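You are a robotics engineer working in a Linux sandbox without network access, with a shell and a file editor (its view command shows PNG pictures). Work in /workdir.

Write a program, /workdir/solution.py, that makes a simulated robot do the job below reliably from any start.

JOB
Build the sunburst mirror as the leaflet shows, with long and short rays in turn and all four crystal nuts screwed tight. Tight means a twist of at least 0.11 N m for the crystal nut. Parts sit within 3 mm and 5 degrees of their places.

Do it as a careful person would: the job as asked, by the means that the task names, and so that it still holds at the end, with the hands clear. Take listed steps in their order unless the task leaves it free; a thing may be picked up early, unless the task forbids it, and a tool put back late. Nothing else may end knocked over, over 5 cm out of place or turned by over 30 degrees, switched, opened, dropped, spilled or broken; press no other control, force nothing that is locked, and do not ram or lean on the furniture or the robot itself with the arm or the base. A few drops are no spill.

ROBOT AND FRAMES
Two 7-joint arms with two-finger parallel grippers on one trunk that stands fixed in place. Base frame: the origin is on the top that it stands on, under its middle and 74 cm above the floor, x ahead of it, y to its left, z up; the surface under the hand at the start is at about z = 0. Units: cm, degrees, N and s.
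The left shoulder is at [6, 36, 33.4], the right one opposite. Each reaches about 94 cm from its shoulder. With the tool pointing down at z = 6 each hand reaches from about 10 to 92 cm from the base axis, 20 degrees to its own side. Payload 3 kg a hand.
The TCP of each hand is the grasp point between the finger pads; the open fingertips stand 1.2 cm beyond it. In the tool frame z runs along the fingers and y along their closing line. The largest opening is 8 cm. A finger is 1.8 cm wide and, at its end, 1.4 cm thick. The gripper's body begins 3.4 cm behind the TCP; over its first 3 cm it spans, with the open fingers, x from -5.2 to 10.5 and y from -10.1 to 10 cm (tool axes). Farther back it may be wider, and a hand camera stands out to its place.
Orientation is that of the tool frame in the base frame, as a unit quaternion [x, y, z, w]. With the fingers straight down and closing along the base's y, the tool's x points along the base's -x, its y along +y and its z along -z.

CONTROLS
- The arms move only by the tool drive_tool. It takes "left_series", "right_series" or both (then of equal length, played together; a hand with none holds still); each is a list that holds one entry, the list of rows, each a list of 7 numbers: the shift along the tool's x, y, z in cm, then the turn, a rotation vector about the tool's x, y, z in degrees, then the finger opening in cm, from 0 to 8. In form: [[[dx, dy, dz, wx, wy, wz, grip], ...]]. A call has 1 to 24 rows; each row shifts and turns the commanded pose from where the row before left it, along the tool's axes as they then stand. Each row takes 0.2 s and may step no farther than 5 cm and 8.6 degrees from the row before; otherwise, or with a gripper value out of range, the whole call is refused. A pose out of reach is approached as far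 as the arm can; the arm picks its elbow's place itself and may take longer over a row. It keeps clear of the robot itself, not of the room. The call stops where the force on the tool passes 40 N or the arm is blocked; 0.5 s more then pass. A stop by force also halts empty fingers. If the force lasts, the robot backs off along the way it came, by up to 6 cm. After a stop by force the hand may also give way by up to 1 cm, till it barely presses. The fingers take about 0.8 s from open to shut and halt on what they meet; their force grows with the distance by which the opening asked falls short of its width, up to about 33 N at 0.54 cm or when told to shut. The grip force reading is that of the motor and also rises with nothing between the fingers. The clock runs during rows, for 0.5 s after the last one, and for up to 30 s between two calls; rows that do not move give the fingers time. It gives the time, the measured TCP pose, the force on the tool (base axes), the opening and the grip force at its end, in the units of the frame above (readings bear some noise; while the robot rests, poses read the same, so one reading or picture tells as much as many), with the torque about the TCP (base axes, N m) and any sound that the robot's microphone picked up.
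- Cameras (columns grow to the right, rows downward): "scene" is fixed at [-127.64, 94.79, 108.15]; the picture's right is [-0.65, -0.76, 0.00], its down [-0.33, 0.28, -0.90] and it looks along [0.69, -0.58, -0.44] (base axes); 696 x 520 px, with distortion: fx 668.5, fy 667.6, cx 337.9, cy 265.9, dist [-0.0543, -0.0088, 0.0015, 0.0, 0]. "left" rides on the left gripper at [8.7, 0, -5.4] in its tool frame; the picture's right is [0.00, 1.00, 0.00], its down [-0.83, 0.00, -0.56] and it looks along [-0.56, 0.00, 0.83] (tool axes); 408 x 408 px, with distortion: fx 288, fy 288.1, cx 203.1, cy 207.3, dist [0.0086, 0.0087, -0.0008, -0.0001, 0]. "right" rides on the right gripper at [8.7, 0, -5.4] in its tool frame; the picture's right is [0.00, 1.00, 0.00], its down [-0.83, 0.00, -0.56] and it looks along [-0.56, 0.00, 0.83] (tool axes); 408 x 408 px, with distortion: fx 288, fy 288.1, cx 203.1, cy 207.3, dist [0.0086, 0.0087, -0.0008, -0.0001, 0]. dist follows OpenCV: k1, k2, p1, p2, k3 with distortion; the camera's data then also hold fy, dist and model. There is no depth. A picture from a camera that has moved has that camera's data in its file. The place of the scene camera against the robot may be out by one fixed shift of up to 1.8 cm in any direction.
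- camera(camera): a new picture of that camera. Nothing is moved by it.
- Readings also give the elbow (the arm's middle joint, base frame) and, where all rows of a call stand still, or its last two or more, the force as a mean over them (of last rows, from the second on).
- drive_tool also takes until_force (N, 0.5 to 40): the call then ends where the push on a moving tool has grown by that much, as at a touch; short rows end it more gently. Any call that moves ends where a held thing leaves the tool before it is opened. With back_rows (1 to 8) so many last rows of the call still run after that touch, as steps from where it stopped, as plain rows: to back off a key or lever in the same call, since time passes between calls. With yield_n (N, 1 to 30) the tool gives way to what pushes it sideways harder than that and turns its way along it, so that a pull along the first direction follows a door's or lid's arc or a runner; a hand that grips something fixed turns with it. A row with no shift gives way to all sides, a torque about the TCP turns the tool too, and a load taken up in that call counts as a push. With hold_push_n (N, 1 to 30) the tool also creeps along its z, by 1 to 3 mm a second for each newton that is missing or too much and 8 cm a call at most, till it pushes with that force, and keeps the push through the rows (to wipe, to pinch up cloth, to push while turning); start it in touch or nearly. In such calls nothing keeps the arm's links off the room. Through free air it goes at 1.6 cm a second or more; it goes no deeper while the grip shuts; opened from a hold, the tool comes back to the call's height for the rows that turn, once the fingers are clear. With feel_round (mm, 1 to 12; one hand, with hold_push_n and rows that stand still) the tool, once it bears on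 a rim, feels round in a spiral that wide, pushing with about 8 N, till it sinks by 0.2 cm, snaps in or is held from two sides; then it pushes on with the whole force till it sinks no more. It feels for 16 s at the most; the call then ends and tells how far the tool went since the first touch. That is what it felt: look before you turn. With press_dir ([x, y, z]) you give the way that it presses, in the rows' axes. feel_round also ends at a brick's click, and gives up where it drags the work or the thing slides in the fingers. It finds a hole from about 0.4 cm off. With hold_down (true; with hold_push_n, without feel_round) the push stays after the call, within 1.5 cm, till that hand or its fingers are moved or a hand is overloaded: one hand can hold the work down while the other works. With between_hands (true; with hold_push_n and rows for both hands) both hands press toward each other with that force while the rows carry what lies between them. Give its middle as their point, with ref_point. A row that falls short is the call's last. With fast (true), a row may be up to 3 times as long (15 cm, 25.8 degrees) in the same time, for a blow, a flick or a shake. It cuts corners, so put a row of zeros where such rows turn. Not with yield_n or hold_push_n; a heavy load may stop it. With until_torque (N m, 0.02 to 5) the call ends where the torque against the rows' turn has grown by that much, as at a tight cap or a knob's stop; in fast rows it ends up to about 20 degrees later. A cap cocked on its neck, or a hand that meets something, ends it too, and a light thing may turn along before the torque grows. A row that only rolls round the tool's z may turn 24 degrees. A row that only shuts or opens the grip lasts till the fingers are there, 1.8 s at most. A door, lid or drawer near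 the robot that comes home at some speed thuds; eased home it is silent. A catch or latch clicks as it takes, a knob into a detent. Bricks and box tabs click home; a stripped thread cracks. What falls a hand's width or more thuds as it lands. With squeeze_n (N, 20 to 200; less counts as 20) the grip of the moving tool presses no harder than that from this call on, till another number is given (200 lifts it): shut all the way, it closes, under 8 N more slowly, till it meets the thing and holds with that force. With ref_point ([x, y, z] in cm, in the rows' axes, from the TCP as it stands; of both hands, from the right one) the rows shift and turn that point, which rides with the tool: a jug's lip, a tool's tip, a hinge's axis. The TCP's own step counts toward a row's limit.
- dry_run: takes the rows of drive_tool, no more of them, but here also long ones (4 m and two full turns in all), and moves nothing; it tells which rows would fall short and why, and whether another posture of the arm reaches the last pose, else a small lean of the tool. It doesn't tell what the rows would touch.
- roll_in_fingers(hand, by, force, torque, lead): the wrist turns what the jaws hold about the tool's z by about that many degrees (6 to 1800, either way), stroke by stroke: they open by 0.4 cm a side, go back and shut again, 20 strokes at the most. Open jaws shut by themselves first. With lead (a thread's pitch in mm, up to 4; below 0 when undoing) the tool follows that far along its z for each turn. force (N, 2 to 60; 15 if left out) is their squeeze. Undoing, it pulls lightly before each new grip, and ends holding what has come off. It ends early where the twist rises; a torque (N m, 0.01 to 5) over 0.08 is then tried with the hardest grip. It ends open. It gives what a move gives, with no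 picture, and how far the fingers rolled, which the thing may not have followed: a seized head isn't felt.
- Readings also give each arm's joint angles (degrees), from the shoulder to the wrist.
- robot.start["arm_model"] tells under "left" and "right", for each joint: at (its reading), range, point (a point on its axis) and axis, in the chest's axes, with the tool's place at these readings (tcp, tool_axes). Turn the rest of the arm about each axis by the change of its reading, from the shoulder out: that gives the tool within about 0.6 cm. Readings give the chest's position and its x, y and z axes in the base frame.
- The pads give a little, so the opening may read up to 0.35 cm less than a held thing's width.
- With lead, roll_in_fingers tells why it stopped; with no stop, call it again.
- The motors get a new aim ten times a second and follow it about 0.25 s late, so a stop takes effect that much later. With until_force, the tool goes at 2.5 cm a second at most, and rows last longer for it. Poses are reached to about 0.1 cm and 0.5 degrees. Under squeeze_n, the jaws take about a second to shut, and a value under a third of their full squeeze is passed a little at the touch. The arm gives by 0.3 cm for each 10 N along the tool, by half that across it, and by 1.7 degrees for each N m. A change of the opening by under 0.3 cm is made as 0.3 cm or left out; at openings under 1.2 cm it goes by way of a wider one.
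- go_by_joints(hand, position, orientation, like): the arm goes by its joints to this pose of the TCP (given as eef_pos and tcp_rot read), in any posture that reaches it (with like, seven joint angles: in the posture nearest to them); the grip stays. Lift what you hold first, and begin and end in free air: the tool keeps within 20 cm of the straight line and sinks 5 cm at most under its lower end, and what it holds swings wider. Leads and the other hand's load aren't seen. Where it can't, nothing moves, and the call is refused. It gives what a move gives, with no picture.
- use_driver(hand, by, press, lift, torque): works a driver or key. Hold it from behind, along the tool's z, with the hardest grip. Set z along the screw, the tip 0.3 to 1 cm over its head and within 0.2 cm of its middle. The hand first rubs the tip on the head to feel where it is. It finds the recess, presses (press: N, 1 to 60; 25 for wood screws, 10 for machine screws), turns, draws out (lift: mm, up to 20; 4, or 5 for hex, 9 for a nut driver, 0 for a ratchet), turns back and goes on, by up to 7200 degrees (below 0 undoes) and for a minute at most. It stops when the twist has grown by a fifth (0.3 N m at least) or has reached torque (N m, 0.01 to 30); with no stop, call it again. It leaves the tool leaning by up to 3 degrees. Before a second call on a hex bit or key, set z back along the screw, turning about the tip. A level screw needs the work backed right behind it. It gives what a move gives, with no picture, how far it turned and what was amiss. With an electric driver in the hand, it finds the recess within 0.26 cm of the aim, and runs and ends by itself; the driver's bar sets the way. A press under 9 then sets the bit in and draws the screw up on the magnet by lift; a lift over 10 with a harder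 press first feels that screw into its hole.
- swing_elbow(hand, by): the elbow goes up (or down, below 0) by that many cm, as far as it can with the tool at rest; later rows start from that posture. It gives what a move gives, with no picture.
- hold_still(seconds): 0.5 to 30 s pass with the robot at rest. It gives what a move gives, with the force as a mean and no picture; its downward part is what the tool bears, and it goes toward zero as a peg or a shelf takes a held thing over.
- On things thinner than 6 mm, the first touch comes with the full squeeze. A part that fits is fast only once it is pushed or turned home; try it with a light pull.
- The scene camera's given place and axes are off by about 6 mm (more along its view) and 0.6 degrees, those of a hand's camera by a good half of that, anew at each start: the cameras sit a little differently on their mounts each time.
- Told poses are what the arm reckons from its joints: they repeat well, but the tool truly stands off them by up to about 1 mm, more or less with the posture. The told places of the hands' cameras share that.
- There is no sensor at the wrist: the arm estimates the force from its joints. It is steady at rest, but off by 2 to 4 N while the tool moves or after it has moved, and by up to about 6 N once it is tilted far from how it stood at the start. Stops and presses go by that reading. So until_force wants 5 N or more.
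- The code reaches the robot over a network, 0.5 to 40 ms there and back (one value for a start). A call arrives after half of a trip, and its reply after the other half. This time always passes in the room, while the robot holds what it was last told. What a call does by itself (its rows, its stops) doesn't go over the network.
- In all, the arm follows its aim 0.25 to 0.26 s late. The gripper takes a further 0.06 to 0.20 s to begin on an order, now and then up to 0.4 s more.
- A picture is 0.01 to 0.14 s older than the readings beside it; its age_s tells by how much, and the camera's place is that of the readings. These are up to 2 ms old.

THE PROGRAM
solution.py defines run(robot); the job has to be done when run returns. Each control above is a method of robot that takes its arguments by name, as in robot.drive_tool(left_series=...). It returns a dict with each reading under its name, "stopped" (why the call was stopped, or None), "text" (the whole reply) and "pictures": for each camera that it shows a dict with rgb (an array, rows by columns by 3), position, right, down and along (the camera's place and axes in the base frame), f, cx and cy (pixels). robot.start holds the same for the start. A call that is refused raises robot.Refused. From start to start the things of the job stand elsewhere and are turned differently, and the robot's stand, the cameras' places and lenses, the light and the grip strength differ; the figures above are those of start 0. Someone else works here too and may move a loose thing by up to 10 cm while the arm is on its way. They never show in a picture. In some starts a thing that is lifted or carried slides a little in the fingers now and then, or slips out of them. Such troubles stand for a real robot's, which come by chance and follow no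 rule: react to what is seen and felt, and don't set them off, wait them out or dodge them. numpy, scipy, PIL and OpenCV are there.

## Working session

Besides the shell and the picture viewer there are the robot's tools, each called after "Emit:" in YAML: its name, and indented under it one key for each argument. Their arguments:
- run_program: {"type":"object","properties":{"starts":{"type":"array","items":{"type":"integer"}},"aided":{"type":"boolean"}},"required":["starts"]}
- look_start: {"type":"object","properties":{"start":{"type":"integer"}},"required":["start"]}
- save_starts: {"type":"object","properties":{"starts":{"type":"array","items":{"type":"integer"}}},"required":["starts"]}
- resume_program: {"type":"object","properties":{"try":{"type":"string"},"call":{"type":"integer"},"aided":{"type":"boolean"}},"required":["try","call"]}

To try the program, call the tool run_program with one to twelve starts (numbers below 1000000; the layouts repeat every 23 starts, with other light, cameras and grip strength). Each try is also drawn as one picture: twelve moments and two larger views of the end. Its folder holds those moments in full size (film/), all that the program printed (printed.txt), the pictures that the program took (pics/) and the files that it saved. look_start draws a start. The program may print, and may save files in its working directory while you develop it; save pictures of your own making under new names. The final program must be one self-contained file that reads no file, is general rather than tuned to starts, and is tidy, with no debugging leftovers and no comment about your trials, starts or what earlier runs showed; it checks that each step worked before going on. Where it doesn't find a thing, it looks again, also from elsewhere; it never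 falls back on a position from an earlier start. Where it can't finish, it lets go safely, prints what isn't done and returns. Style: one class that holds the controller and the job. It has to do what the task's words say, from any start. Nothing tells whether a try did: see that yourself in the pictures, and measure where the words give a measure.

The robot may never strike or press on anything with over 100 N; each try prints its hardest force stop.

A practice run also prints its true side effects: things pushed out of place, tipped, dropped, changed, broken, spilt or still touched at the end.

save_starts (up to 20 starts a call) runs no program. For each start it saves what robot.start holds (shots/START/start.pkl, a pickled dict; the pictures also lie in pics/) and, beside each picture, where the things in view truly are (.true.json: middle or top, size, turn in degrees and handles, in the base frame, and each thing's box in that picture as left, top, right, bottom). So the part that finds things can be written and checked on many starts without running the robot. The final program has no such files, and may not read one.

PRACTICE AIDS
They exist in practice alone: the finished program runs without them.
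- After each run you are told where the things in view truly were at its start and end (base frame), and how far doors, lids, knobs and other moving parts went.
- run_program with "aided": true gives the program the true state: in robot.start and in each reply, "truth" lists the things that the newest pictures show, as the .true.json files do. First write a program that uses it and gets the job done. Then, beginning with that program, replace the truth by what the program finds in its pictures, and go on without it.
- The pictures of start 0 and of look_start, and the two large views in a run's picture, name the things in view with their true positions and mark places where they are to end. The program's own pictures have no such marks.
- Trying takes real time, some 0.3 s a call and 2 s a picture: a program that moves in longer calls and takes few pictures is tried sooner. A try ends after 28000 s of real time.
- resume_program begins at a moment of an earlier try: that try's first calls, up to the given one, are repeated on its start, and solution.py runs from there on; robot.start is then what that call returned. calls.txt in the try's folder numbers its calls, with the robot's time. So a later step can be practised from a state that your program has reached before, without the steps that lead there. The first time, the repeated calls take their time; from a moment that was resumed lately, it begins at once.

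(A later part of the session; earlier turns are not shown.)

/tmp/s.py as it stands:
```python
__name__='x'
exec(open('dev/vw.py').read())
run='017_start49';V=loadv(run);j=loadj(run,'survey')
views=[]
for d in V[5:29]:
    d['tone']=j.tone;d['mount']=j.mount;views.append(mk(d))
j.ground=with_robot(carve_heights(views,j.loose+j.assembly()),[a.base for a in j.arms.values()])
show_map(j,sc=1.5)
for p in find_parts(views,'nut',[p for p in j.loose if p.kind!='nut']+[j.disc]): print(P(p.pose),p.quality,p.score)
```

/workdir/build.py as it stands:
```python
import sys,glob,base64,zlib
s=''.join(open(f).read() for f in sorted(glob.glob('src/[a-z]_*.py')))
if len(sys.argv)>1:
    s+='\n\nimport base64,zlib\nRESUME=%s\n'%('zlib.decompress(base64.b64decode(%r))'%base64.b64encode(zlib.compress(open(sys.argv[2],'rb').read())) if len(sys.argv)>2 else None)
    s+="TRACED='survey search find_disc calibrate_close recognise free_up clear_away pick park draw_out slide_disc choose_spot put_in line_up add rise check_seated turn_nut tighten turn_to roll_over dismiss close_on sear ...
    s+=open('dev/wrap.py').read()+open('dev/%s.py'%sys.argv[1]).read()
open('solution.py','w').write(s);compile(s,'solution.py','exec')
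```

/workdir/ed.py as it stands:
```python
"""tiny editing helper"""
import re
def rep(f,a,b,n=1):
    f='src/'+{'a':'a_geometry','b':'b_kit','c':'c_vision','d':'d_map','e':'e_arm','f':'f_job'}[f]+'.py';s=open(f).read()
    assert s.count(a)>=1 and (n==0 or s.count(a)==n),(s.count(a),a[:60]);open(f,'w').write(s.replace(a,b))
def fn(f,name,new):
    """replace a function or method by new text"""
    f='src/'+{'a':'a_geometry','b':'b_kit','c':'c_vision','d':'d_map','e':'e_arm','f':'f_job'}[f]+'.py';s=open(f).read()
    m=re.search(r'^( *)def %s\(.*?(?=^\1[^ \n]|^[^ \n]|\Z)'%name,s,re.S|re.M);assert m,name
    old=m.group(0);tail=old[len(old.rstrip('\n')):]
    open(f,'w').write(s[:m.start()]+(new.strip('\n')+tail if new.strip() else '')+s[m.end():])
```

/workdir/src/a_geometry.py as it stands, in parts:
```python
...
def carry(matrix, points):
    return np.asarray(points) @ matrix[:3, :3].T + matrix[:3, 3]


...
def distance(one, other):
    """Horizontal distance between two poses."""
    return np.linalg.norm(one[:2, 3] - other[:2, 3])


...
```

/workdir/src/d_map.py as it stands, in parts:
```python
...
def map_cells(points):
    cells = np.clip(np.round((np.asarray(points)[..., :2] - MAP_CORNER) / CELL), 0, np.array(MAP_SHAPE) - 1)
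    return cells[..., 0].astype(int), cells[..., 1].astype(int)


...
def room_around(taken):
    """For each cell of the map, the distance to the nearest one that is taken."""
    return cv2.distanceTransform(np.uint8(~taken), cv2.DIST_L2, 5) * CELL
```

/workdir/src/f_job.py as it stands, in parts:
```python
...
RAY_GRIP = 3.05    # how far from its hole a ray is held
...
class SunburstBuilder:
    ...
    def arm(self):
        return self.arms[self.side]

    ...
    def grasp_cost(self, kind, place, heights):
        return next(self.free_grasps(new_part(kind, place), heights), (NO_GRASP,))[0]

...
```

```bash
cd /workdir && sed -n 760,1090p src/f_job.py
```

```text
            swept = np.vstack([footprint(ray) + shift[:3, 3] * done / length for done in np.arange(2, length + 0.1, 0.5)])
            if (fixed[map_cells(swept)] < swept[:, 2] + 0.3).all():
                options.append((length + 20 * sum(runs_into(swept, part, 1.0) for part in others), shift, swept))
        options.sort(key=lambda option: option[0])
        room, middle = room_around(self.ground > 5), [RAY_GRIP, 0, 0]
        for helps in (lambda place: self.grasp_cost(ray.kind, place, roomy) < 28,
                      lambda place: distance(ray.pose, self.arm.base) + 3.5 < distance(place, self.arm.base) < 26,
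                      lambda place: room[map_cells(carry(ray.pose, middle))] + 2.5 < room[map_cells(carry(place, middle))] < 14):
            for _, shift, swept in (option for option in options[:80] if touches and helps(option[1] @ ray.pose)):
                plans = []
                for touch, pulls in touches:
                    if pulls and levelled(touch)[:3, 0] @ shift[:3, 3] < 0.85 * np.linalg.norm(shift[:3, 3]):
                        continue
                    path = through(touch @ pose(z=HOVER), touch, shift @ touch, shift @ touch @ pose(z=HOVER))
                    points = np.vstack([swept] + [carry(place, hand_points(0)) for place in path])
                    plans.append(([part for part in others if runs_into(points, part, 0.8)], touch, path, points))
                for blockers, touch, path, points in sorted(plans, key=lambda plan: len(plan[0])):
                    if self.is_free(path, fixed, 0):
                        yield touch, shift, points, blockers
                        break

    def draw_out(self, ray, touch, shift):
        """Draw a ray along with a fingertip. False if the arm can't get there."""
        if not self.approach([(True, touch @ pose(z=HOVER), touch, shift @ touch)], 0):
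            return False
        self.missed.append(touch @ pose(z=HOVER))
        touch = np.linalg.solve(ray.pose, touch)
        if self.recognise(ray):
            touch = ray.pose @ touch
            self.move(raised(touch, 1.3), 2.0)
            pressed = not self.lower(touch, 0.25)
            start = raised(self.hand, -0.25 * pressed)
            self.move(start)
            self.move(shift @ start, 1.0, until_force=20.0)
            ray.pose = pose(*(self.hand - touch)[:2, 3]) @ ray.pose
            self.move(raised(self.hand, HOVER))
            self.relocate(ray)
        return True

    # -------------------------------------------------------------- the disc

    def in_the_way(self):
        zone = self.keep_out()
        return [part for part in self.loose if zone[map_cells(footprint(part))].any()]

    def suits(self, place, room, slack=0.0):
        return (WORK_RADIUS[0] - slack <= distance(place, self.arm.base) <= WORK_RADIUS[1] + slack
                and room[map_cells(place[:3, 3])] >= WORK_ROOM - slack)

    def choose_spot(self, room):
        """The spot with room for the whole sunburst that takes the least clearing and sliding."""
        start, best = self.disc.pose, (np.inf, None)
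        least = min(room[map_cells(start[:3, 3])] - 0.5, WORK_ROOM - 2 if self.fitted else PLATE_RADIUS + 1)
        points = [footprint(part) for part in self.loose]
        for radius, bearing in itertools.product(np.arange(*WORK_RADIUS, 1.5), range(-90, 91, 2)):
            spot = levelled(from_polar(self.arm, radius + 0.5, bearing, 0))
            way = np.linspace(start[:3, 3], spot[:3, 3], 20)
            if self.suits(spot, room) and room[map_cells(way)].min() >= least:
                gaps = [np.linalg.norm(corners[:, None] - way, axis=-1).min(0) for corners in points]
                cost = (sum(gap[-1] < WORK_ROOM or gap.min() < PLATE_RADIUS + 2.5 for gap in gaps)
                        + 0.05 * distance(start, spot) - 0.3 * min(room[map_cells(spot[:3, 3])], WORK_ROOM + 2))
                best = min(best, (cost, spot), key=lambda option: option[0])
        if best[1] is None:
            raise RuntimeError("there is no room to build the mirror")
        return best[1]

    def slide_disc(self):
        """Pull the disc by a leading stud toward the work spot, with a finger squarely behind the stud."""
        way = self.spot[:3, 3] - levelled(self.disc.pose)[:3, 3]
        heading, heights, options = way / np.linalg.norm(way), self.obstacles(self.assembly()), []
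        trailed = 1 - np.exp(-np.linalg.norm(way) / 20)
        for angle, pitch, side, askew in itertools.product(STUD_ANGLES, (0, 12, 22, 32), (90, -90), range(-60, 61, 15)):
            stud = self.disc.pose @ stud_at(angle)
            lever = (stud[:3, 3] - self.disc.pose[:3, 3]) / STUD_CIRCLE
            lead = lever @ heading
            lever = (1 - trailed) * lever + trailed * heading
            end = self.spot[:3, 3] + STUD_CIRCLE * lever / np.linalg.norm(lever)
            yaw = np.degrees(np.arctan2(way[1], way[0])) + side + askew
            grasp, goal = (pose(*point[:2], STUD_TOP + 0.15, yaw, pitch) for point in (stud[:3, 3], end))
            if lead > 0:
                options.append((abs(askew) + 0.5 * pitch - 60 * lead + 0.1 * abs(polar(self.arm, grasp)[3]),
                                angle, grasp, goal))
        chosen = self.approach((((angle, grasp, goal), grasp @ pose(z=HOVER), grasp, goal)
                                for _, angle, grasp, goal in sorted(options, key=lambda option: option[0])
                                if self.is_free(straight(goal, grasp) + [grasp @ pose(z=HOVER)], heights, 2.0)),
                               APPROACH_OPENING["disc"])
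        if chosen is None:
            raise RuntimeError("the disc can't be slid to where there is room")
        if not self.track_disc(self.look()):
            return
        angle, grasp, goal = chosen
        grasp[:2, 3] = (self.disc.pose @ stud_at(angle))[:2, 3]
        if self.move(grasp @ pose(z=2)) and self.lower(grasp):
            self.set_fingers(0)
            if self.width > 0.2:
                arrived = self.haul(raised(goal, 0.1))
                self.disc.pose = pose(*(self.hand - grasp)[:2, 3]) @ self.disc.pose
                if not arrived:
                    self.ground[map_cells(self.disc.pose[:3, 3] + heading * (PLATE_RADIUS + 1))] = 1
            self.set_fingers(APPROACH_OPENING["disc"])
        self.move(self.hand @ pose(z=HOVER))

    def place_disc(self):
        """See to it that the disc stands within reach, with room for its rays."""
        for _ in range(40):
            room = room_around(self.ground > 0)
            if not self.all_known():
                self.search(self.hand)
            if self.suits(self.disc.pose, room, 1.3):
                self.spot = levelled(self.disc.pose)
            elif self.spot is None or not self.suits(self.spot, room):
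                self.spot = self.choose_spot(room)
            blockers = self.in_the_way()
            if blockers:
                if self.pick(min(blockers, key=self.effort)):
                    self.park()
            elif distance(self.spot, self.disc.pose) > 0.01:
                self.slide_disc()
                self.find_disc()
            else:
                return
        raise RuntimeError("no room could be made for the mirror")

    def effort(self, part):
        """How awkward it is to fetch a loose part."""
        return next(self.free_grasps(part, self.obstacles([part])), (NO_GRASP,))[0] + 0.2 * distance(part.pose, self.hand)

    # -------------------------------------------------------------- building

    def free_seats(self):
        """The free seats for the held part that the hand has room at, the handiest first."""
        part, heights = self.held, self.obstacles(self.assembly())
        wrist, options = polar(self.arm, self.hand)[3], []
        for seat in seats(part.kind):
            goal = self.above(seat, 0)
            if any(other.kind == part.kind and distance(other.seat, seat) < 1 for other in self.fitted):
                continue
            if part.kind == "mirror" and min(distance(goal, self.disc.pose @ stud_at(a)) for a in STUD_ANGLES) < 3.6:
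                continue
            if self.is_free([goal, raised(goal, 4)], heights, APPROACH_OPENING[part.kind]):
                options.append((abs(polar(self.arm, goal)[3] - wrist / 2), seat))
        return [seat for _, seat in sorted(options, key=lambda option: option[0])]

    def above(self, seat, height):
        """The hand's pose that holds its part so high above a seat."""
        return raised(self.disc.pose @ seat, height) @ np.linalg.inv(self.held.grip)

    def line_up(self, seat, height, tolerance):
        """Steer the held part by sight until it stands right above its seat. False if that fails."""
        for _ in range(4):
            view = self.look()
            if not (self.measure_held(view) and self.track_disc(view)):
                return False
            miss = offset(raised(self.disc.pose @ seat, height), self.hand @ self.held.grip)
            if np.linalg.norm(miss[:2]) < tolerance and abs(miss[2]) < 0.3 and np.linalg.norm(miss[3:]) < 1.5:
                return True
            self.move(self.above(seat, height), 1.5)
            tolerance += 0.05
        return False

    def sink(self, seat):
        """Lower the lined-up part onto its seat, feeling for the way in if it hangs. False if it doesn't get there."""
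        part = self.held
        rest, slack = THREAD_LENGTH if part.kind == "nut" else 0, SEAT_SLACK[part.kind]

        def is_down():
            return offset(self.disc.pose @ seat, self.hand @ part.grip)[2] - rest < slack

        stops = [self.above(seat, rest - 0.08)]
        if part.kind in GEM_AT:
            stops[:0] = self.above(seat @ HUB_CLEARANCE, 1.1), self.above(seat, 0.95)
        self.drive(through(self.hand, *stops, step=0.08), 0.17, until_force=7.0)
        if not (is_down() or self.slipped):
            self.drive([self.hand], rests=4, hold_push_n=6.0, feel_round=2.5,
                       press_dir=(-(self.hand @ HAND_TO_TOOL)[2, :3]).tolist())
            slack += 0.03
        return is_down() and not self.slipped and (part.kind == "nut" or self.is_seated(self.look(), part.kind, seat))

    def turn_nut(self, nut, turns):
        """Turn the nut between the fingers, by some turns at the most. True as soon as it holds the twist."""
        station = self.hand
        for _ in range(turns):
            self.call("roll_in_fingers", hand=self.side, by=360.0, force=15.0, torque=TWIST, lead=10 * THREAD_PITCH)
            self.opening = APPROACH_OPENING["nut"]
            nut.turned += abs(self.reading["fingers rolled"])
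            if self.reading["stopped"]:
                return "twist" in self.reading["stopped"]
            self.move(pose(*station[:2, 3], self.nut_station(nut)[2, 3], yaw_of(self.hand)))
        return False

    def nut_station(self, nut):
        """Where the hand stands to turn a nut on its stud, with the fingertips above the bezel."""
        return raised(self.disc.pose @ nut.seat, NUT_GRIP + max(0.1, THREAD_LENGTH - THREAD_PITCH * nut.turned / 360))

    def tighten(self, nut):
        """Turn a nut until it holds the twist. True if it did so without having moved."""
        bearing, heights = polar(self.arm, self.nut_station(nut))[1], self.obstacles(self.assembly())
        goals = [pose(*self.nut_station(nut)[:3, 3], bearing + self.arm.sense * turn) for turn in (0, 45, -45, 90)]
        if not self.approach(((True, raised(goal, 3), goal) for goal in goals
                              if self.is_free([goal], heights, APPROACH_OPENING["nut"])), APPROACH_OPENING["nut"]):
            return False
        if not self.track_disc(self.look()):
            self.find_disc()
            return False
        goal, before = pose(*self.nut_station(nut)[:3, 3], yaw_of(self.hand)), nut.turned
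        holds = self.move(raised(goal, 2.5)) and self.lower(goal) and self.turn_nut(nut, 3)
        self.move(raised(self.hand, 3), 2.5)
        return holds and nut.turned - before < 40

    def tighten_nuts(self):
        """Go over the nuts crosswise until all four, one after the other, hold the twist without moving."""
        nuts = sorted((part for part in self.fitted if part.kind == "nut"), key=lambda nut: yaw_of(nut.seat))
        in_a_row = 0
        for nut in [nuts[index] for index in (0, 2, 1, 3)] * 6:
            in_a_row = in_a_row + 1 if self.tighten(nut) else 0
            if in_a_row == len(nuts):
                return
        raise RuntimeError("the nuts would not get tight")

    def put_in(self):
        """Put the held part on its seat and check that it sits there."""
        part = self.held
        if not holds_well(part):
            return self.park()
        if part.kind in GEM_AT:
            outsides, high, close, aside = (2.5, 0), 1.8, 1.55, HUB_CLEARANCE
        else:
            outsides, high = (0,), STUD_TOP + 1.0 - seats(part.kind)[0][2, 3]
            close, aside = high - 0.55, np.eye(4)
        entries = [(seat, seat @ pose(x=outside)) for seat in self.free_seats() for outside in outsides]
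        chosen = self.approach(((seat, entry), self.above(entry, high), self.above(seat, 0), self.above(seat, HOVER))
                               for seat, entry in entries)
        if not self.still_held():
            return
        if chosen is None:
            return self.park()
        seat, entry = chosen
        if self.line_up(entry, high, 0.4):
            for _ in range(2):
                self.move(self.above(seat @ aside, close), 1.5)
                if self.slipped or not self.line_up(seat @ aside, close, 0.12):
                    break
                if self.sink(seat):
                    part.seat, part.turned = seat, 0
                    self.fitted.append(part)
                    if part.kind == "nut":
                        self.turn_nut(part, LOOSE_TURNS)
                    self.release()
                    return self.check_seated(part)
            if not self.slipped:
                self.move(raised(self.hand, high + 1 - offset(self.disc.pose @ seat, self.hand @ part.grip)[2]), 1.0)
        if self.still_held():
            self.park()
        self.find_disc()

    def is_seated(self, view, kind, seat):
        """Whether a picture shows a part on its seat."""
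        hub = carry(self.disc.pose, prism(((HUB_RADIUS, 0), (HUB_RADIUS, HUB_TOP))))
        fit = fit_edges([view], kind, self.disc.pose @ seat, (0.3, 0.3, 0.03, 0.2, 0.2, 3), (7, 4, 2.5, 2),
                        [hub] if kind in GEM_AT else ())
        return fit.quality > 0.55 and distance(fit.pose, self.disc.pose @ seat) < 0.27

    def check_seated(self, part):
        view = self.look()
        if not (self.track_disc(view) and self.is_seated(view, part.kind, part.seat)):
            self.inspect([part])

    def inspect(self, parts):
        """Look at fitted parts from above. Those that aren't on their seats count as loose again, and are looked for."""
        for height, turn in ((18, 0), (18, 40), (18, -40), (24, 0)):
            view = self.look_down_on(self.disc.pose, height, turn)
            if view is not None and self.track_disc(view):
                parts = [part for part in parts if not self.is_seated(view, part.kind, part.seat)]
            else:
                self.find_disc()
            if not parts:
                return True
        self.fitted = without(self.fitted, *parts)
        self.search(self.disc.pose)
        return False

    def add(self, kind):
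        """Take a step toward bringing a part of a kind to its place. Stray parts are cleared up first."""
        if kind in GEM_AT:
            self.place_disc()
        if not self.all_known():
            self.search(self.hand)
        parts = [part for part in self.loose if part.stray] or [part for part in self.loose if part.kind == kind]
        if self.pick(min(parts, key=self.effort)):
            self.put_in()

    def lacking(self):
        """The kinds of parts that are still to be put in, in the leaflet's order."""
        return [kind for kind, count in KIT.items() if sum(part.kind == kind for part in self.fitted) < count]

    def build(self):
        self.choose_arm()
        self.survey()
        self.calibrate_close()
        self.place_disc()
        self.calibrate_close()
        in_vain = 0
        while self.lacking():
            kind, count = self.lacking()[0], len(self.fitted)
            if in_vain > 20:
                raise RuntimeError(f"a {kind} would not go in")
            if kind != "mirror" or self.inspect(self.fitted):
                self.add(kind)
            in_vain = 0 if len(self.fitted) > count else in_vain + 1
        self.tighten_nuts()

    def withdraw(self):
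        """Put down what the hand still holds, and lift it clear."""
        if self.held:
            self.lower(raised(self.hand, -self.hand[2, 3]))
            self.release()
        if self.ground is not None:
            self.rise()


def run(robot):
    builder = SunburstBuilder(robot)
    try:
        builder.build()
    except (RuntimeError, robot.Refused) as trouble:
        undone = [f"{kind} fitting" for kind in builder.lacking()] + ["nut tightening"]
        print(f"Stopped because {trouble}. Not done: {', '.join(undone)}.")
    builder.withdraw()
```

```bash
cd /workdir && export OMP_NUM_THREADS=1 OPENBLAS_NUM_THREADS=1 && cat > /tmp/e.py <<'EOF'
import sys;sys.path.insert(0,'.')
from ed import *
rep('f','''        room, middle = room_around(self.ground > 5), [RAY_GRIP, 0, 0]
        for helps in (lambda place: self.grasp_cost(ray.kind, place, roomy) < 28,
                      lambda place: distance(ray.pose, self.arm.base) + 3.5 < distance(place, self.arm.base) < 26,
                      lambda place: room[map_cells(carry(ray.pose, middle))] + 2.5 < room[map_cells(carry(place, middle))] < 14):
''','''        room = room_around(self.ground > 5)

        def clearance(place):
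            return room[map_cells(carry(place, [RAY_GRIP, 0, 0]))]

        for helps in (lambda place: self.grasp_cost(ray.kind, place, roomy) < 28,
                      lambda place: distance(ray.pose, self.arm.base) + 3.5 < distance(place, self.arm.base) < 26,
                      lambda place: clearance(ray.pose) + 2.5 < clearance(place) < 14):
''')
EOF
python /tmp/e.py && (timeout 550 python dev/sim.py 0 0 2 9 2>&1 | tail -8 & timeout 550 python dev/sim.py 0 0 17 21 2>&1 | tail -8; wait)
```

```text
2 r 18 spot [42. 54.] {'park': 10, 'high': np.int64(8), 'slide': 1} z>2: 0.66 of 1766 24s ok
9 r 18 spot [45. 64.] {'park': 9, 'high': np.int64(0), 'slide': 1, 'reloc': 1, 'drag10/2.1': 1} z>2: 0.40 of 1812 19s ok
17 l 18 spot [ 42. -60.] {'park': 12, 'high': np.int64(0), 'slide': 1, 'reloc': 3, 'drag50/2.3': 1, 'noik': 1, 'drag42/2.3': 1, 'drag42/1.9': 1} z>2: 0.42 of 1362 35s ok
21 l 18 spot [ 57. -50.] {'park': 9, 'high': np.int64(0), 'slide': 1, 'reloc': 5, 'drag-9/2.1': 1, 'drag50/1.9': 1, 'drag50/2.3': 1, 'noik': 1, 'drag31/2.3': 1, 'drag10/2.1': 1} z>2: 0.59 of 1550 39s ok
```

```bash
cd /workdir && cp -r src /tmp/src_bak5 && python build.py m5 && wc -l solution.py
```

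```text
2137 solution.py
```

Emit:
run_program:
  starts: [200,201,202,203,204,205,206,207,208,209,210,211]

```text
start 200: the program ran to its end; ended at 1769 s after 841 calls; force stops 0; side effects: none; picture: runs/024_start200/film.png
truly, at the start (base frame, cm): backing disc middle [31.3, 19.6, 1.7], turned -78.0 degrees; long gold ray middle [12.3, 47.5, 0.6], turned 117.0 degrees; short silver ray middle [20.2, 48.7, 0.6], turned 112.0 degrees; long gold ray middle [28.0, 47.3, 0.6], turned 83.0 degrees; short silver ray middle [35.0, 38.5, 0.6], turned 94.0 degrees; long gold ray middle [36.5, 50.7, 0.6], turned 94.0 degrees; short silver ray middle [41.7, 50.9, 0.6], turned 102.0 degrees; long gold ray middle [18.6, -0.2, 0.6], turned -85.0 degrees; short silver ray middle [23.8, -2.4, 0.6], turned -89.0 degrees; long gold ray middle [27.4, -3.7, 0.6], turned -86.0 degrees; short silver ray middle [31.4, -6.0, 0.6], turned -86.0 degrees; long gold ray middle [37.5, -6.6, 0.6], turned -92.0 degrees; short silver ray middle [43.9, -5.8, 0.6], turned -88.0 degrees; gold-rimmed mirror middle [39.8, -20.9, 0.8], turned -94.0 degrees; copper bezel middle [20.9, 66.0, 0.8], turned -71.0 degrees; crystal nut middle [15.7, -9.8, 1.6], turned -89.0 degrees
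truly, at the end (base frame, cm): backing disc middle [27.3, 1.1, 1.7], turned -113.0 degrees; long gold ray middle [21.3, 9.1, 1.2], turned 126.0 degrees; short silver ray middle [26.4, 9.6, 1.2], turned 96.0 degrees; long gold ray middle [17.3, -0.1, 1.2], turned -173.0 degrees; short silver ray middle [19.4, 4.5, 1.2], turned 157.0 degrees; long gold ray middle [31.4, 10.3, 1.2], turned 67.0 degrees; short silver ray middle [34.2, 6.2, 1.2], turned 37.0 degrees; long gold ray middle [33.4, -6.9, 1.2], turned -53.0 degrees; short silver ray middle [35.2, -2.3, 1.2], turned -23.0 degrees; long gold ray middle [37.3, 2.2, 1.2], turned 7.0 degrees; short silver ray middle [28.4, -7.5, 1.2], turned -83.0 degrees; long gold ray middle [23.4, -8.2, 1.2], turned -113.0 degrees; short silver ray middle [20.5, -4.1, 1.2], turned -143.0 degrees; gold-rimmed mirror middle [27.4, 1.0, 2.6], turned -93.0 degrees; copper bezel middle [27.5, 1.1, 2.9], turned 156.0 degrees; crystal nut middle [21.7, 1.9, 4.1], turned 72.0 degrees
t 1768.7 fitted 18 cpu 89

start 201: the program ran to its end; ended at 2008 s after 968 calls; force stops 0; side effects: none; picture: runs/024_start201/film.png
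truly, at the start (base frame, cm): backing disc middle [27.8, 19.0, 1.7], turned -85.0 degrees; long gold ray middle [17.7, 38.7, 0.6], turned 98.0 degrees; short silver ray middle [22.4, 42.0, 0.6], turned 85.0 degrees; long gold ray middle [27.5, 43.5, 0.6], turned 89.0 degrees; short silver ray middle [31.4, 43.7, 0.6], turned 85.0 degrees; long gold ray middle [37.2, 45.6, 0.6], turned 88.0 degrees; short silver ray middle [42.8, 38.2, 0.6], turned 86.0 degrees; long gold ray middle [12.3, 3.5, 0.6], turned -100.0 degrees; short silver ray middle [19.8, -1.8, 0.6], turned -98.0 degrees; long gold ray middle [27.1, -3.8, 0.6], turned -83.0 degrees; short silver ray middle [32.8, -7.6, 0.6], turned -91.0 degrees; long gold ray middle [37.8, -5.8, 0.6], turned -89.0 degrees; short silver ray middle [42.7, -5.3, 0.6], turned -97.0 degrees; gold-rimmed mirror middle [38.0, -25.9, 0.8], turned -85.0 degrees; copper bezel middle [27.1, 63.2, 0.8], turned -119.0 degrees; crystal nut middle [15.4, -20.0, 1.6], turned -92.0 degrees
truly, at the end (base frame, cm): backing disc middle [34.6, -12.7, 1.7], turned -93.0 degrees; long gold ray middle [35.1, -2.7, 1.2], turned 87.0 degrees; short silver ray middle [30.7, -5.2, 1.2], turned 118.0 degrees; long gold ray middle [25.8, -17.4, 1.2], turned -152.0 degrees; short silver ray middle [39.3, -5.6, 1.2], turned 56.0 degrees; long gold ray middle [43.6, -8.2, 1.2], turned 27.0 degrees; short silver ray middle [26.1, -12.3, 1.2], turned 177.0 degrees; long gold ray middle [26.2, -7.4, 1.2], turned 147.0 degrees; short silver ray middle [38.6, -20.3, 1.2], turned -63.0 degrees; long gold ray middle [34.3, -22.8, 1.2], turned -92.0 degrees; short silver ray middle [43.1, -13.2, 1.2], turned -3.0 degrees; long gold ray middle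 [43.1, -18.2, 1.2], turned -33.0 degrees; short silver ray middle [30.1, -20.0, 1.2], turned -122.0 degrees; gold-rimmed mirror middle [34.7, -12.8, 2.6], turned -70.0 degrees; copper bezel middle [34.7, -12.8, 2.9], turned 177.0 degrees; crystal nut middle [29.1, -14.0, 4.1], turned 92.0 degrees
t 2007.8 fitted 18 cpu 124

start 202: the program ran to its end; ended at 1844 s after 848 calls; force stops 0; side effects: none; picture: runs/024_start202/film.png
truly, at the start (base frame, cm): backing disc middle [30.7, -34.2, 1.7], turned -63.0 degrees; long gold ray middle [16.1, -10.0, 0.6], turned 70.0 degrees; short silver ray middle [10.5, -16.5, 0.6], turned 93.0 degrees; long gold ray middle [27.7, -7.4, 0.6], turned 85.0 degrees; short silver ray middle [33.4, -12.4, 0.6], turned 89.0 degrees; long gold ray middle [37.2, -9.2, 0.6], turned 87.0 degrees; short silver ray middle [42.0, -10.6, 0.6], turned 77.0 degrees; long gold ray middle [14.8, -60.8, 0.6], turned -124.0 degrees; short silver ray middle [22.1, -56.7, 0.6], turned -89.0 degrees; long gold ray middle [28.6, -62.0, 0.6], turned -90.0 degrees; short silver ray middle [32.2, -56.9, 0.6], turned -90.0 degrees; long gold ray middle [36.5, -56.1, 0.6], turned -102.0 degrees; short silver ray middle [44.8, -57.6, 0.6], turned -62.0 degrees; gold-rimmed mirror middle [42.1, -75.2, 0.8], turned -88.0 degrees; copper bezel middle [40.9, 8.9, 0.8], turned -75.0 degrees; crystal nut middle [21.7, -64.4, 1.6], turned -111.0 degrees
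truly, at the end (base frame, cm): backing disc middle [33.7, 6.7, 1.7], turned -17.0 degrees; long gold ray middle [40.6, -0.6, 1.2], turned -47.0 degrees; short silver ray middle [27.5, 0.9, 1.2], turned -137.0 degrees; long gold ray middle [36.7, 16.3, 1.2], turned 73.0 degrees; short silver ray middle [25.6, 9.2, 1.2], turned 163.0 degrees; long gold ray middle [26.9, 14.0, 1.2], turned 133.0 degrees; short silver ray middle [31.8, 15.0, 1.2], turned 103.0 degrees; long gold ray middle [23.9, 4.5, 1.2], turned -167.0 degrees; short silver ray middle [35.7, -1.6, 1.2], turned -77.0 degrees; long gold ray middle [30.7, -2.9, 1.2], turned -107.0 degrees; short silver ray middle [41.9, 4.1, 1.2], turned -18.0 degrees; long gold ray middle [43.5, 8.9, 1.2], turned 13.0 degrees; short silver ray middle [39.9, 12.5, 1.2], turned 43.0 degrees; gold-rimmed mirror middle [33.7, 6.7, 2.6], turned 12.0 degrees; copper bezel middle [33.8, 6.7, 2.9], turned -18.0 degrees; crystal nut middle [28.0, 6.9, 4.1], turned 28.0 degrees
t 1843.5 fitted 18 cpu 89

start 203: the program ran to its end; ended at 1873 s after 876 calls; force stops 0; side effects: none; picture: runs/024_start203/film.png
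truly, at the start (base frame, cm): backing disc middle [29.0, -29.0, 1.7], turned -100.0 degrees; long gold ray middle [28.6, -6.8, 0.6], turned 86.0 degrees; short silver ray middle [32.2, -9.1, 0.6], turned 90.0 degrees; long gold ray middle [36.9, -7.3, 0.6], turned 83.0 degrees; short silver ray middle [42.2, -6.2, 0.6], turned 110.0 degrees; long gold ray middle [12.7, -52.2, 0.6], turned -96.0 degrees; short silver ray middle [23.6, -58.6, 0.6], turned -95.0 degrees; long gold ray middle [19.1, -51.4, 0.6], turned -85.0 degrees; short silver ray middle [31.3, -62.0, 0.6], turned -102.0 degrees; long gold ray middle [27.1, -53.6, 0.6], turned -91.0 degrees; short silver ray middle [37.7, -50.3, 0.6], turned -59.0 degrees; gold-rimmed mirror middle [41.6, -73.7, 0.8], turned -84.0 degrees; copper bezel middle [33.3, 12.0, 0.8], turned -123.0 degrees; crystal nut middle [12.1, -64.6, 1.6], turned -72.0 degrees; crystal nut middle [17.7, -70.2, 1.6], turned -63.0 degrees; crystal nut middle [21.6, -75.0, 1.6], turned -95.0 degrees
truly, at the end (base frame, cm): backing disc middle [23.7, 8.3, 1.7], turned -97.0 degrees; long gold ray middle [31.7, 2.3, 1.2], turned -37.0 degrees; short silver ray middle [29.0, 15.1, 1.2], turned 53.0 degrees; long gold ray middle [24.9, 18.3, 1.2], turned 83.0 degrees; short silver ray middle [32.2, 7.3, 1.2], turned -7.0 degrees; long gold ray middle [33.0, 12.2, 1.2], turned 23.0 degrees; short silver ray middle [20.4, 16.3, 1.2], turned 113.0 degrees; long gold ray middle [22.5, -1.7, 1.2], turned -97.0 degrees; short silver ray middle [18.5, 1.5, 1.2], turned -127.0 degrees; long gold ray middle [14.4, 4.5, 1.2], turned -158.0 degrees; short silver ray middle [15.3, 9.5, 1.2], turned 172.0 degrees; long gold ray middle [15.7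, 14.4, 1.2], turned 143.0 degrees; short silver ray middle [27.0, 0.4, 1.2], turned -67.0 degrees; gold-rimmed mirror middle [23.8, 8.3, 2.6], turned 24.0 degrees; copper bezel middle [23.8, 8.4, 2.9], turned 173.0 degrees; crystal nut middle [24.5, 2.7, 4.1], turned 145.0 degrees
t 1873.3 fitted 18 cpu 100

start 204: the program ran to its end; ended at 1775 s after 786 calls; force stops 2, the hardest at 47 N; side effects: none; picture: runs/024_start204/film.png
truly, at the start (base frame, cm): backing disc middle [29.3, 24.9, 1.7], turned -75.0 degrees; short silver ray middle [22.7, 54.2, 0.6], turned 84.0 degrees; long gold ray middle [26.8, 45.3, 0.6], turned 93.0 degrees; short silver ray middle [31.1, 54.6, 0.6], turned 98.0 degrees; long gold ray middle [36.7, 53.6, 0.6], turned 78.0 degrees; short silver ray middle [44.9, 43.9, 0.6], turned 68.0 degrees; long gold ray middle [10.1, 1.0, 0.6], turned -106.0 degrees; short silver ray middle [22.8, 4.7, 0.6], turned -85.0 degrees; long gold ray middle [28.2, -0.6, 0.6], turned -97.0 degrees; short silver ray middle [32.8, 3.0, 0.6], turned -91.0 degrees; long gold ray middle [37.4, -0.5, 0.6], turned -91.0 degrees; short silver ray middle [41.8, 6.3, 0.6], turned -79.0 degrees; gold-rimmed mirror middle [48.2, -12.6, 0.8], turned -121.0 degrees; copper bezel middle [17.6, 70.1, 0.8], turned -108.0 degrees; crystal nut middle [18.1, -12.3, 1.6], turned -61.0 degrees; crystal nut middle [26.5, -20.7, 1.6], turned -66.0 degrees
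truly, at the end (base frame, cm): backing disc middle [45.3, 63.9, 1.7], turned -35.0 degrees; long gold ray middle [35.3, 64.8, 1.2], turned 175.0 degrees; short silver ray middle [53.1, 67.5, 1.2], turned 25.0 degrees; long gold ray middle [51.1, 72.2, 1.2], turned 55.0 degrees; short silver ray middle [52.3, 58.9, 1.2], turned -35.0 degrees; long gold ray middle [55.3, 63.0, 1.2], turned -5.0 degrees; short silver ray middle [46.1, 72.5, 1.2], turned 85.0 degrees; long gold ray middle [39.5, 55.7, 1.2], turned -125.0 degrees; short silver ray middle [44.5, 55.4, 1.2], turned -95.0 degrees; long gold ray middle [41.1, 73.0, 1.2], turned 115.0 degrees; short silver ray middle [38.4, 68.8, 1.2], turned 145.0 degrees; long gold ray middle [49.6, 54.8, 1.2], turned -65.0 degrees; short silver ray middle [37.6, 60.3, 1.2], turned -155.0 degrees; gold-rimmed mirror middle [45.3, 63.9, 2.6], turned -41.0 degrees; copper bezel middle [45.3, 63.8, 2.9], turned -125.0 degrees; crystal nut middle [50.7, 62.0, 4.1], turned -121.0 degrees
t 1775.0 fitted 18 cpu 96

start 205: the program ran to its end; ended at 1901 s after 891 calls; force stops 3, the hardest at 48 N; side effects: none; picture: runs/024_start205/film.png
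truly, at the start (base frame, cm): backing disc middle [26.4, 18.1, 1.7], turned -80.0 degrees; long gold ray middle [15.7, 49.9, 0.6], turned 107.0 degrees; short silver ray middle [18.2, 36.3, 0.6], turned 123.0 degrees; long gold ray middle [27.5, 41.8, 0.6], turned 90.0 degrees; short silver ray middle [31.7, 42.4, 0.6], turned 98.0 degrees; long gold ray middle [36.1, 43.6, 0.6], turned 97.0 degrees; short silver ray middle [40.9, 48.5, 0.6], turned 96.0 degrees; long gold ray middle [10.9, -1.0, 0.6], turned -100.0 degrees; short silver ray middle [32.3, -6.1, 0.6], turned -76.0 degrees; long gold ray middle [27.7, -5.5, 0.6], turned -90.0 degrees; short silver ray middle [46.0, 0.2, 0.6], turned -66.0 degrees; gold-rimmed mirror middle [40.7, -17.9, 0.8], turned -93.0 degrees; copper bezel middle [32.2, 66.6, 0.8], turned -104.0 degrees; crystal nut middle [10.9, -16.2, 1.6], turned -60.0 degrees; sunburst leaflet middle [55.4, 33.3, 13.3], turned -92.0 degrees
truly, at the end (base frame, cm): backing disc middle [39.8, -7.4, 1.7], turned -77.0 degrees; long gold ray middle [32.8, -0.1, 1.2], turned 134.0 degrees; short silver ray middle [31.6, -5.0, 1.2], turned 163.0 degrees; long gold ray middle [30.1, -9.8, 1.2], turned -166.0 degrees; short silver ray middle [33.6, -13.3, 1.2], turned -137.0 degrees; long gold ray middle [49.6, -5.1, 1.2], turned 14.0 degrees; short silver ray middle [37.9, 0.9, 1.2], turned 103.0 degrees; long gold ray middle [42.7, 2.2, 1.2], turned 74.0 degrees; short silver ray middle [41.8, -15.7, 1.2], turned -77.0 degrees; long gold ray middle [46.8, -14.7, 1.2], turned -47.0 degrees; short silver ray middle [48.0, -9.9, 1.2], turned -17.0 degrees; long gold ray middle [37.0, -17.0, 1.2], turned -106.0 degrees; short silver ray middle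 [46.0, -1.6, 1.2], turned 43.0 degrees; gold-rimmed mirror middle [39.9, -7.5, 2.6], turned -57.0 degrees; copper bezel middle [39.9, -7.4, 2.9], turned -167.0 degrees; crystal nut middle [42.5, -12.4, 4.1], turned -169.0 degrees
t 1901.0 fitted 18 cpu 110

start 206: the program ran to its end; ended at 889 s after 646 calls; force stops 0; side effects: none; picture: runs/024_start206/film.png
truly, at the start (base frame, cm): backing disc middle [30.3, -30.4, 1.7], turned -64.0 degrees; long gold ray middle [7.9, -15.0, 0.6], turned 82.0 degrees; short silver ray middle [15.8, -8.0, 0.6], turned 91.0 degrees; long gold ray middle [27.2, -8.6, 0.6], turned 88.0 degrees; short silver ray middle [31.3, -8.3, 0.6], turned 91.0 degrees; long gold ray middle [36.3, -7.4, 0.6], turned 89.0 degrees; short silver ray middle [39.8, -9.1, 0.6], turned 87.0 degrees; long gold ray middle [15.7, -60.2, 0.6], turned -93.0 degrees; short silver ray middle [22.7, -52.1, 0.6], turned -92.0 degrees; long gold ray middle [27.3, -58.8, 0.6], turned -99.0 degrees; short silver ray middle [32.2, -56.2, 0.6], turned -87.0 degrees; long gold ray middle [36.4, -58.9, 0.6], turned -82.0 degrees; short silver ray middle [41.8, -56.3, 0.6], turned -92.0 degrees; gold-rimmed mirror middle [46.1, -73.2, 0.8], turned -104.0 degrees; copper bezel middle [20.5, 9.4, 0.8], turned -69.0 degrees; crystal nut middle [20.1, -65.5, 1.6], turned -114.0 degrees
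truly, at the end (base frame, cm): crystal nut middle [45.0, -52.6, 1.0], turned -82.0 degrees; sunburst leaflet middle [59.7, -36.9, 13.3], turned -96.0 degrees
RuntimeError: a lying nut lies where it can't be reached
t 889.1 fitted 14 cpu 94

start 207: the program ran to its end; ended at 1779 s after 1016 calls; force stops 1, the hardest at 40 N; side effects: none; picture: runs/024_start207/film.png
truly, at the start (base frame, cm): backing disc middle [28.7, -44.5, 1.7], turned -92.0 degrees; long gold ray middle [17.9, -26.0, 0.6], turned 106.0 degrees; short silver ray middle [23.9, -16.4, 0.6], turned 81.0 degrees; long gold ray middle [28.1, -17.4, 0.6], turned 94.0 degrees; short silver ray middle [33.3, -22.8, 0.6], turned 91.0 degrees; long gold ray middle [37.6, -18.9, 0.6], turned 88.0 degrees; short silver ray middle [43.0, -30.3, 0.6], turned 97.0 degrees; long gold ray middle [15.0, -58.8, 0.6], turned -95.0 degrees; short silver ray middle [20.9, -62.8, 0.6], turned -85.0 degrees; long gold ray middle [26.7, -65.4, 0.6], turned -93.0 degrees; short silver ray middle [30.4, -62.4, 0.6], turned -86.0 degrees; long gold ray middle [36.4, -68.5, 0.6], turned -97.0 degrees; short silver ray middle [41.5, -66.5, 0.6], turned -84.0 degrees; gold-rimmed mirror middle [36.7, -85.5, 0.8], turned -112.0 degrees; copper bezel middle [27.0, 0.4, 0.8], turned -57.0 degrees; crystal nut middle [28.8, -74.8, 1.6], turned -54.0 degrees
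truly, at the end (base frame, cm): backing disc middle [27.7, -0.3, 1.7], turned -104.0 degrees; long gold ray middle [37.5, -2.8, 1.2], turned -14.0 degrees; short silver ray middle [36.0, 2.0, 1.2], turned 15.0 degrees; long gold ray middle [25.0, 9.4, 1.2], turned 106.0 degrees; short silver ray middle [29.9, 8.0, 1.2], turned 75.0 degrees; long gold ray middle [34.7, 6.9, 1.2], turned 46.0 degrees; short silver ray middle [25.5, -8.6, 1.2], turned -107.0 degrees; long gold ray middle [20.8, -7.6, 1.2], turned -133.0 degrees; short silver ray middle [19.5, -2.6, 1.2], turned -164.0 degrees; long gold ray middle [30.5, -9.9, 1.2], turned -75.0 degrees; short silver ray middle [33.9, -6.3, 1.2], turned -45.0 degrees; long gold ray middle [18.0, 2.2, 1.2], turned 165.0 degrees; short silver ray middle [21.7, 5.7, 1.2], turned 135.0 degrees; gold-rimmed mirror middle [27.7, -0.2, 2.7], turned -8.0 degrees; copper bezel middle [27.6, -0.2, 3.0], turned -14.0 degrees; crystal nut middle [27.7, -12.4, 1.0], turned -39.0 degrees
RuntimeError: a lying nut lies where it can't be reached
t 1779.2 fitted 17 cpu 190

start 208: the program ran to its end; ended at 1847 s after 835 calls; force stops 0; side effects: none; picture: runs/024_start208/film.png
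truly, at the start (base frame, cm): backing disc middle [25.9, -29.7, 1.7], turned -63.0 degrees; long gold ray middle [15.1, -6.4, 0.6], turned 68.0 degrees; short silver ray middle [21.9, -4.8, 0.6], turned 90.0 degrees; long gold ray middle [27.8, -8.6, 0.6], turned 92.0 degrees; short silver ray middle [31.6, -8.2, 0.6], turned 91.0 degrees; long gold ray middle [36.6, -7.0, 0.6], turned 99.0 degrees; short silver ray middle [41.6, -9.5, 0.6], turned 89.0 degrees; short silver ray middle [23.3, -51.6, 0.6], turned -92.0 degrees; long gold ray middle [28.1, -60.5, 0.6], turned -99.0 degrees; short silver ray middle [32.6, -53.8, 0.6], turned -90.0 degrees; long gold ray middle [36.3, -61.5, 0.6], turned -95.0 degrees; short silver ray middle [41.8, -58.9, 0.6], turned -83.0 degrees; gold-rimmed mirror middle [46.6, -73.9, 0.8], turned -80.0 degrees; copper bezel middle [30.5, 13.7, 0.8], turned -113.0 degrees; crystal nut middle [19.0, -60.0, 1.6], turned -122.0 degrees; crystal nut middle [26.8, -80.4, 1.6], turned -91.0 degrees
truly, at the end (base frame, cm): backing disc middle [45.6, 4.1, 1.7], turned -46.0 degrees; long gold ray middle [48.1, -5.6, 1.2], turned -75.0 degrees; short silver ray middle [48.0, 12.4, 1.2], turned 74.0 degrees; long gold ray middle [52.9, 11.2, 1.2], turned 44.0 degrees; long gold ray middle [38.5, -2.9, 1.2], turned -135.0 degrees; short silver ray middle [39.6, 10.3, 1.2], turned 134.0 degrees; long gold ray middle [35.9, 6.9, 1.2], turned 164.0 degrees; short silver ray middle [37.2, 2.0, 1.2], turned -165.0 degrees; long gold ray middle [43.1, 14.0, 1.2], turned 104.0 degrees; short silver ray middle [51.7, -2.0, 1.2], turned -46.0 degrees; long gold ray middle [55.3, 1.5, 1.2], turned -15.0 degrees; short silver ray middle [43.3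, -4.1, 1.2], turned -107.0 degrees; gold-rimmed mirror middle [45.7, 4.2, 2.6], turned -38.0 degrees; copper bezel middle [45.7, 4.1, 2.9], turned -136.0 degrees; crystal nut middle [50.5, 1.2, 4.1], turned -175.0 degrees; crystal nut middle [42.7, -0.8, 4.1], turned 111.0 degrees
t 1846.6 fitted 18 cpu 85

start 209: the program ran to its end; ended at 1771 s after 790 calls; force stops 0; side effects: none; picture: runs/024_start209/film.png
truly, at the start (base frame, cm): backing disc middle [26.1, -35.0, 1.7], turned -121.0 degrees; short silver ray middle [32.1, -10.4, 0.6], turned 95.0 degrees; long gold ray middle [36.4, -11.2, 0.6], turned 98.0 degrees; short silver ray middle [49.4, -10.0, 0.6], turned 79.0 degrees; long gold ray middle [8.0, -57.6, 0.6], turned -111.0 degrees; short silver ray middle [22.5, -55.6, 0.6], turned -83.0 degrees; long gold ray middle [26.9, -60.1, 0.6], turned -90.0 degrees; short silver ray middle [30.9, -57.3, 0.6], turned -79.0 degrees; long gold ray middle [37.2, -57.2, 0.6], turned -94.0 degrees; short silver ray middle [41.2, -56.9, 0.6], turned -90.0 degrees; gold-rimmed mirror middle [38.6, -73.1, 0.8], turned -118.0 degrees; copper bezel middle [26.1, 12.4, 0.8], turned -112.0 degrees; crystal nut middle [21.5, -71.0, 1.6], turned -90.0 degrees; crystal nut middle [9.0, -70.8, 1.6], turned -66.0 degrees; crystal nut middle [14.6, -73.3, 1.6], turned -82.0 degrees; crystal nut middle [18.9, -64.3, 1.6], turned -81.0 degrees
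truly, at the end (base frame, cm): backing disc middle [30.8, -2.2, 1.7], turned -112.0 degrees; long gold ray middle [34.5, 7.1, 1.2], turned 68.0 degrees; short silver ray middle [37.5, 3.1, 1.2], turned 38.0 degrees; long gold ray middle [40.7, -0.9, 1.2], turned 8.0 degrees; short silver ray middle [22.9, 1.0, 1.2], turned 158.0 degrees; long gold ray middle [24.6, 5.7, 1.2], turned 128.0 degrees; short silver ray middle [29.6, 6.3, 1.2], turned 98.0 degrees; long gold ray middle [27.1, -11.6, 1.2], turned -112.0 degrees; short silver ray middle [31.9, -10.7, 1.2], turned -82.0 degrees; long gold ray middle [20.8, -3.6, 1.2], turned -172.0 degrees; short silver ray middle [38.7, -5.4, 1.2], turned -21.0 degrees; long gold ray middle [37.0, -10.1, 1.2], turned -52.0 degrees; short silver ray middle [24.0, -7.4, 1.2], turned -143.0 degrees; gold-rimmed mirror middle [30.8, -2.2, 2.6], turned -19.0 degrees; copper bezel middle [30.8, -2.3, 2.9], turned -112.0 degrees; crystal nut middle [25.1, -1.5, 4.1], turned 68.0 degrees
t 1771.0 fitted 18 cpu 91

start 210: the program ran to its end; ended at 1848 s after 842 calls; force stops 0; side effects: none; picture: runs/024_start210/film.png
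truly, at the start (base frame, cm): backing disc middle [30.9, -39.6, 1.7], turned -91.0 degrees; short silver ray middle [32.5, -16.0, 0.6], turned 95.0 degrees; long gold ray middle [37.0, -19.3, 0.6], turned 92.0 degrees; short silver ray middle [41.8, -19.2, 0.6], turned 69.0 degrees; long gold ray middle [12.0, -68.8, 0.6], turned -104.0 degrees; short silver ray middle [16.8, -68.6, 0.6], turned -89.0 degrees; long gold ray middle [27.2, -60.1, 0.6], turned -91.0 degrees; short silver ray middle [30.9, -57.0, 0.6], turned -92.0 degrees; long gold ray middle [36.7, -64.2, 0.6], turned -86.0 degrees; short silver ray middle [41.3, -63.4, 0.6], turned -104.0 degrees; gold-rimmed mirror middle [43.0, -83.6, 0.8], turned -76.0 degrees; copper bezel middle [30.9, -2.1, 0.8], turned -85.0 degrees; crystal nut middle [11.5, -80.9, 1.6], turned -94.0 degrees; crystal nut middle [14.0, -86.2, 1.6], turned -52.0 degrees; crystal nut middle [25.7, -77.6, 1.6], turned -113.0 degrees; crystal nut middle [32.9, -75.9, 1.6], turned -113.0 degrees
truly, at the end (base frame, cm): backing disc middle [41.2, -4.4, 1.7], turned -123.0 degrees; long gold ray middle [35.8, -13.0, 1.2], turned -122.0 degrees; short silver ray middle [33.6, -8.4, 1.2], turned -152.0 degrees; long gold ray middle [36.7, 4.5, 1.2], turned 117.0 degrees; short silver ray middle [41.6, 4.1, 1.2], turned 87.0 degrees; long gold ray middle [46.7, 4.0, 1.2], turned 57.0 degrees; short silver ray middle [48.8, -0.5, 1.2], turned 27.0 degrees; long gold ray middle [45.8, -13.4, 1.2], turned -63.0 degrees; short silver ray middle [34.0, 0.2, 1.2], turned 147.0 degrees; long gold ray middle [31.2, -4.1, 1.2], turned 179.0 degrees; short silver ray middle [48.4, -9.0, 1.2], turned -33.0 degrees; long gold ray middle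 [51.3, -5.0, 1.2], turned -3.0 degrees; short silver ray middle [40.8, -13.0, 1.2], turned -93.0 degrees; gold-rimmed mirror middle [41.2, -4.5, 2.6], turned 1.0 degrees; copper bezel middle [41.3, -4.4, 2.9], turned -123.0 degrees; crystal nut middle [46.6, -6.2, 4.1], turned -128.0 degrees
t 1847.5 fitted 18 cpu 90

start 211: the program ran to its end; ended at 1926 s after 908 calls; force stops 1, the hardest at 76 N; side effects: none; picture: runs/024_start211/film.png
truly, at the start (base frame, cm): backing disc middle [23.9, -34.9, 1.7], turned -86.0 degrees; short silver ray middle [25.0, -17.6, 0.6], turned 84.0 degrees; short silver ray middle [34.5, -16.9, 0.6], turned 112.0 degrees; long gold ray middle [37.3, -4.9, 0.6], turned 87.0 degrees; short silver ray middle [42.9, -11.6, 0.6], turned 73.0 degrees; long gold ray middle [12.6, -57.1, 0.6], turned -122.0 degrees; short silver ray middle [22.8, -57.1, 0.6], turned -65.0 degrees; long gold ray middle [28.6, -60.5, 0.6], turned -84.0 degrees; short silver ray middle [32.2, -56.9, 0.6], turned -90.0 degrees; long gold ray middle [36.3, -58.3, 0.6], turned -80.0 degrees; short silver ray middle [41.2, -56.9, 0.6], turned -90.0 degrees; gold-rimmed mirror middle [36.2, -75.5, 0.8], turned -82.0 degrees; copper bezel middle [21.5, 8.3, 0.8], turned -80.0 degrees; crystal nut middle [7.5, -66.2, 1.6], turned -86.0 degrees; crystal nut middle [16.0, -68.9, 1.6], turned -82.0 degrees; crystal nut middle [22.5, -66.3, 1.6], turned -122.0 degrees
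truly, at the end (base frame, cm): backing disc middle [46.7, -2.7, 1.7], turned -50.0 degrees; long gold ray middle [37.3, 0.8, 1.2], turned 160.0 degrees; short silver ray middle [55.1, -1.3, 1.2], turned 9.0 degrees; long gold ray middle [54.4, 3.8, 1.2], turned 41.0 degrees; short silver ray middle [41.2, 3.9, 1.2], turned 130.0 degrees; long gold ray middle [56.2, -6.1, 1.2], turned -20.0 degrees; short silver ray middle [49.7, 5.4, 1.2], turned 70.0 degrees; long gold ray middle [39.1, -9.1, 1.2], turned -139.0 degrees; short silver ray middle [38.3, -4.1, 1.2], turned -170.0 degrees; long gold ray middle [45.1, 7.3, 1.2], turned 100.0 degrees; short silver ray middle [52.2, -9.2, 1.2], turned -50.0 degrees; long gold ray middle [48.4, -12.6, 1.2], turned -80.0 degrees; short silver ray middle [43.8, -10.8, 1.2], turned -110.0 degrees; gold-rimmed mirror middle [46.7, -2.5, 2.6], turned -17.0 degrees; copper bezel middle [46.7, -2.6, 2.9], turned -50.0 degrees; crystal nut middle [43.4, -7.3, 4.1], turned -58.0 degrees
t 1926.1 fitted 18 cpu 107
```

```bash
cd /workdir && cat ev.py | head -40; python ev.py 024_start206 024_start207 2>&1 | cut -c1-220 | head -120
```

```text
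"""short event list of a run: only the unusual things"""
import sys,re
for r in sys.argv[1:]:
    print('==',r);out=[]
    for l in open(f'runs/{r}/dev.log'):
        l=re.sub(' +',' ',l.strip());t=l.split(' ')[0]
        m=re.match(r'[\d.]+ (<?\w+)(.*)',l)
        if m and m[1] in('park','search','draw_out','slide_disc','find_disc','survey','rise','free_up','add','tighten','turn_over'):
            out.append(m[1][:5]+('' if m[1]!='add' else m[2][1])+'@%d'%float(t))
        elif m and m[1][0]=='<' and m[2].startswith(' False') and m[1] not in('<pick','<line_up'): out.append('!'+m[1][1:8])
        elif 'passed its limit' in l: out.append('F'+re.search(r'limit at (\d+)',l)[1])
        elif 'blocked' in l: out.append('BLK')
    print(re.sub(r'(add\w@\d+ )(?:add\w@\d+ )+(add\w@\d+)',r'\1.. \2',' '.join(out)))
== 024_start206
surve@9 park@93 park@111 free_@119 free_@119 !clear_a draw_@119 searc@125 !recogni park@138 rise@149 park@167 searc@172 park@186 slide@195 find_@224 addl@243 .. addl@290 rise@290 addl@326 rise@326 addl@361 rise@361 park@
== 024_start207
surve@9 park@93 park@110 park@130 park@149 park@167 rise@180 free_@189 draw_@189 searc@208 park@223 slide@237 find_@268 addl@286 rise@286 addl@320 addl@342 rise@342 addl@380 rise@380 addl@413 rise@413 addl@455 rise@455 p
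```

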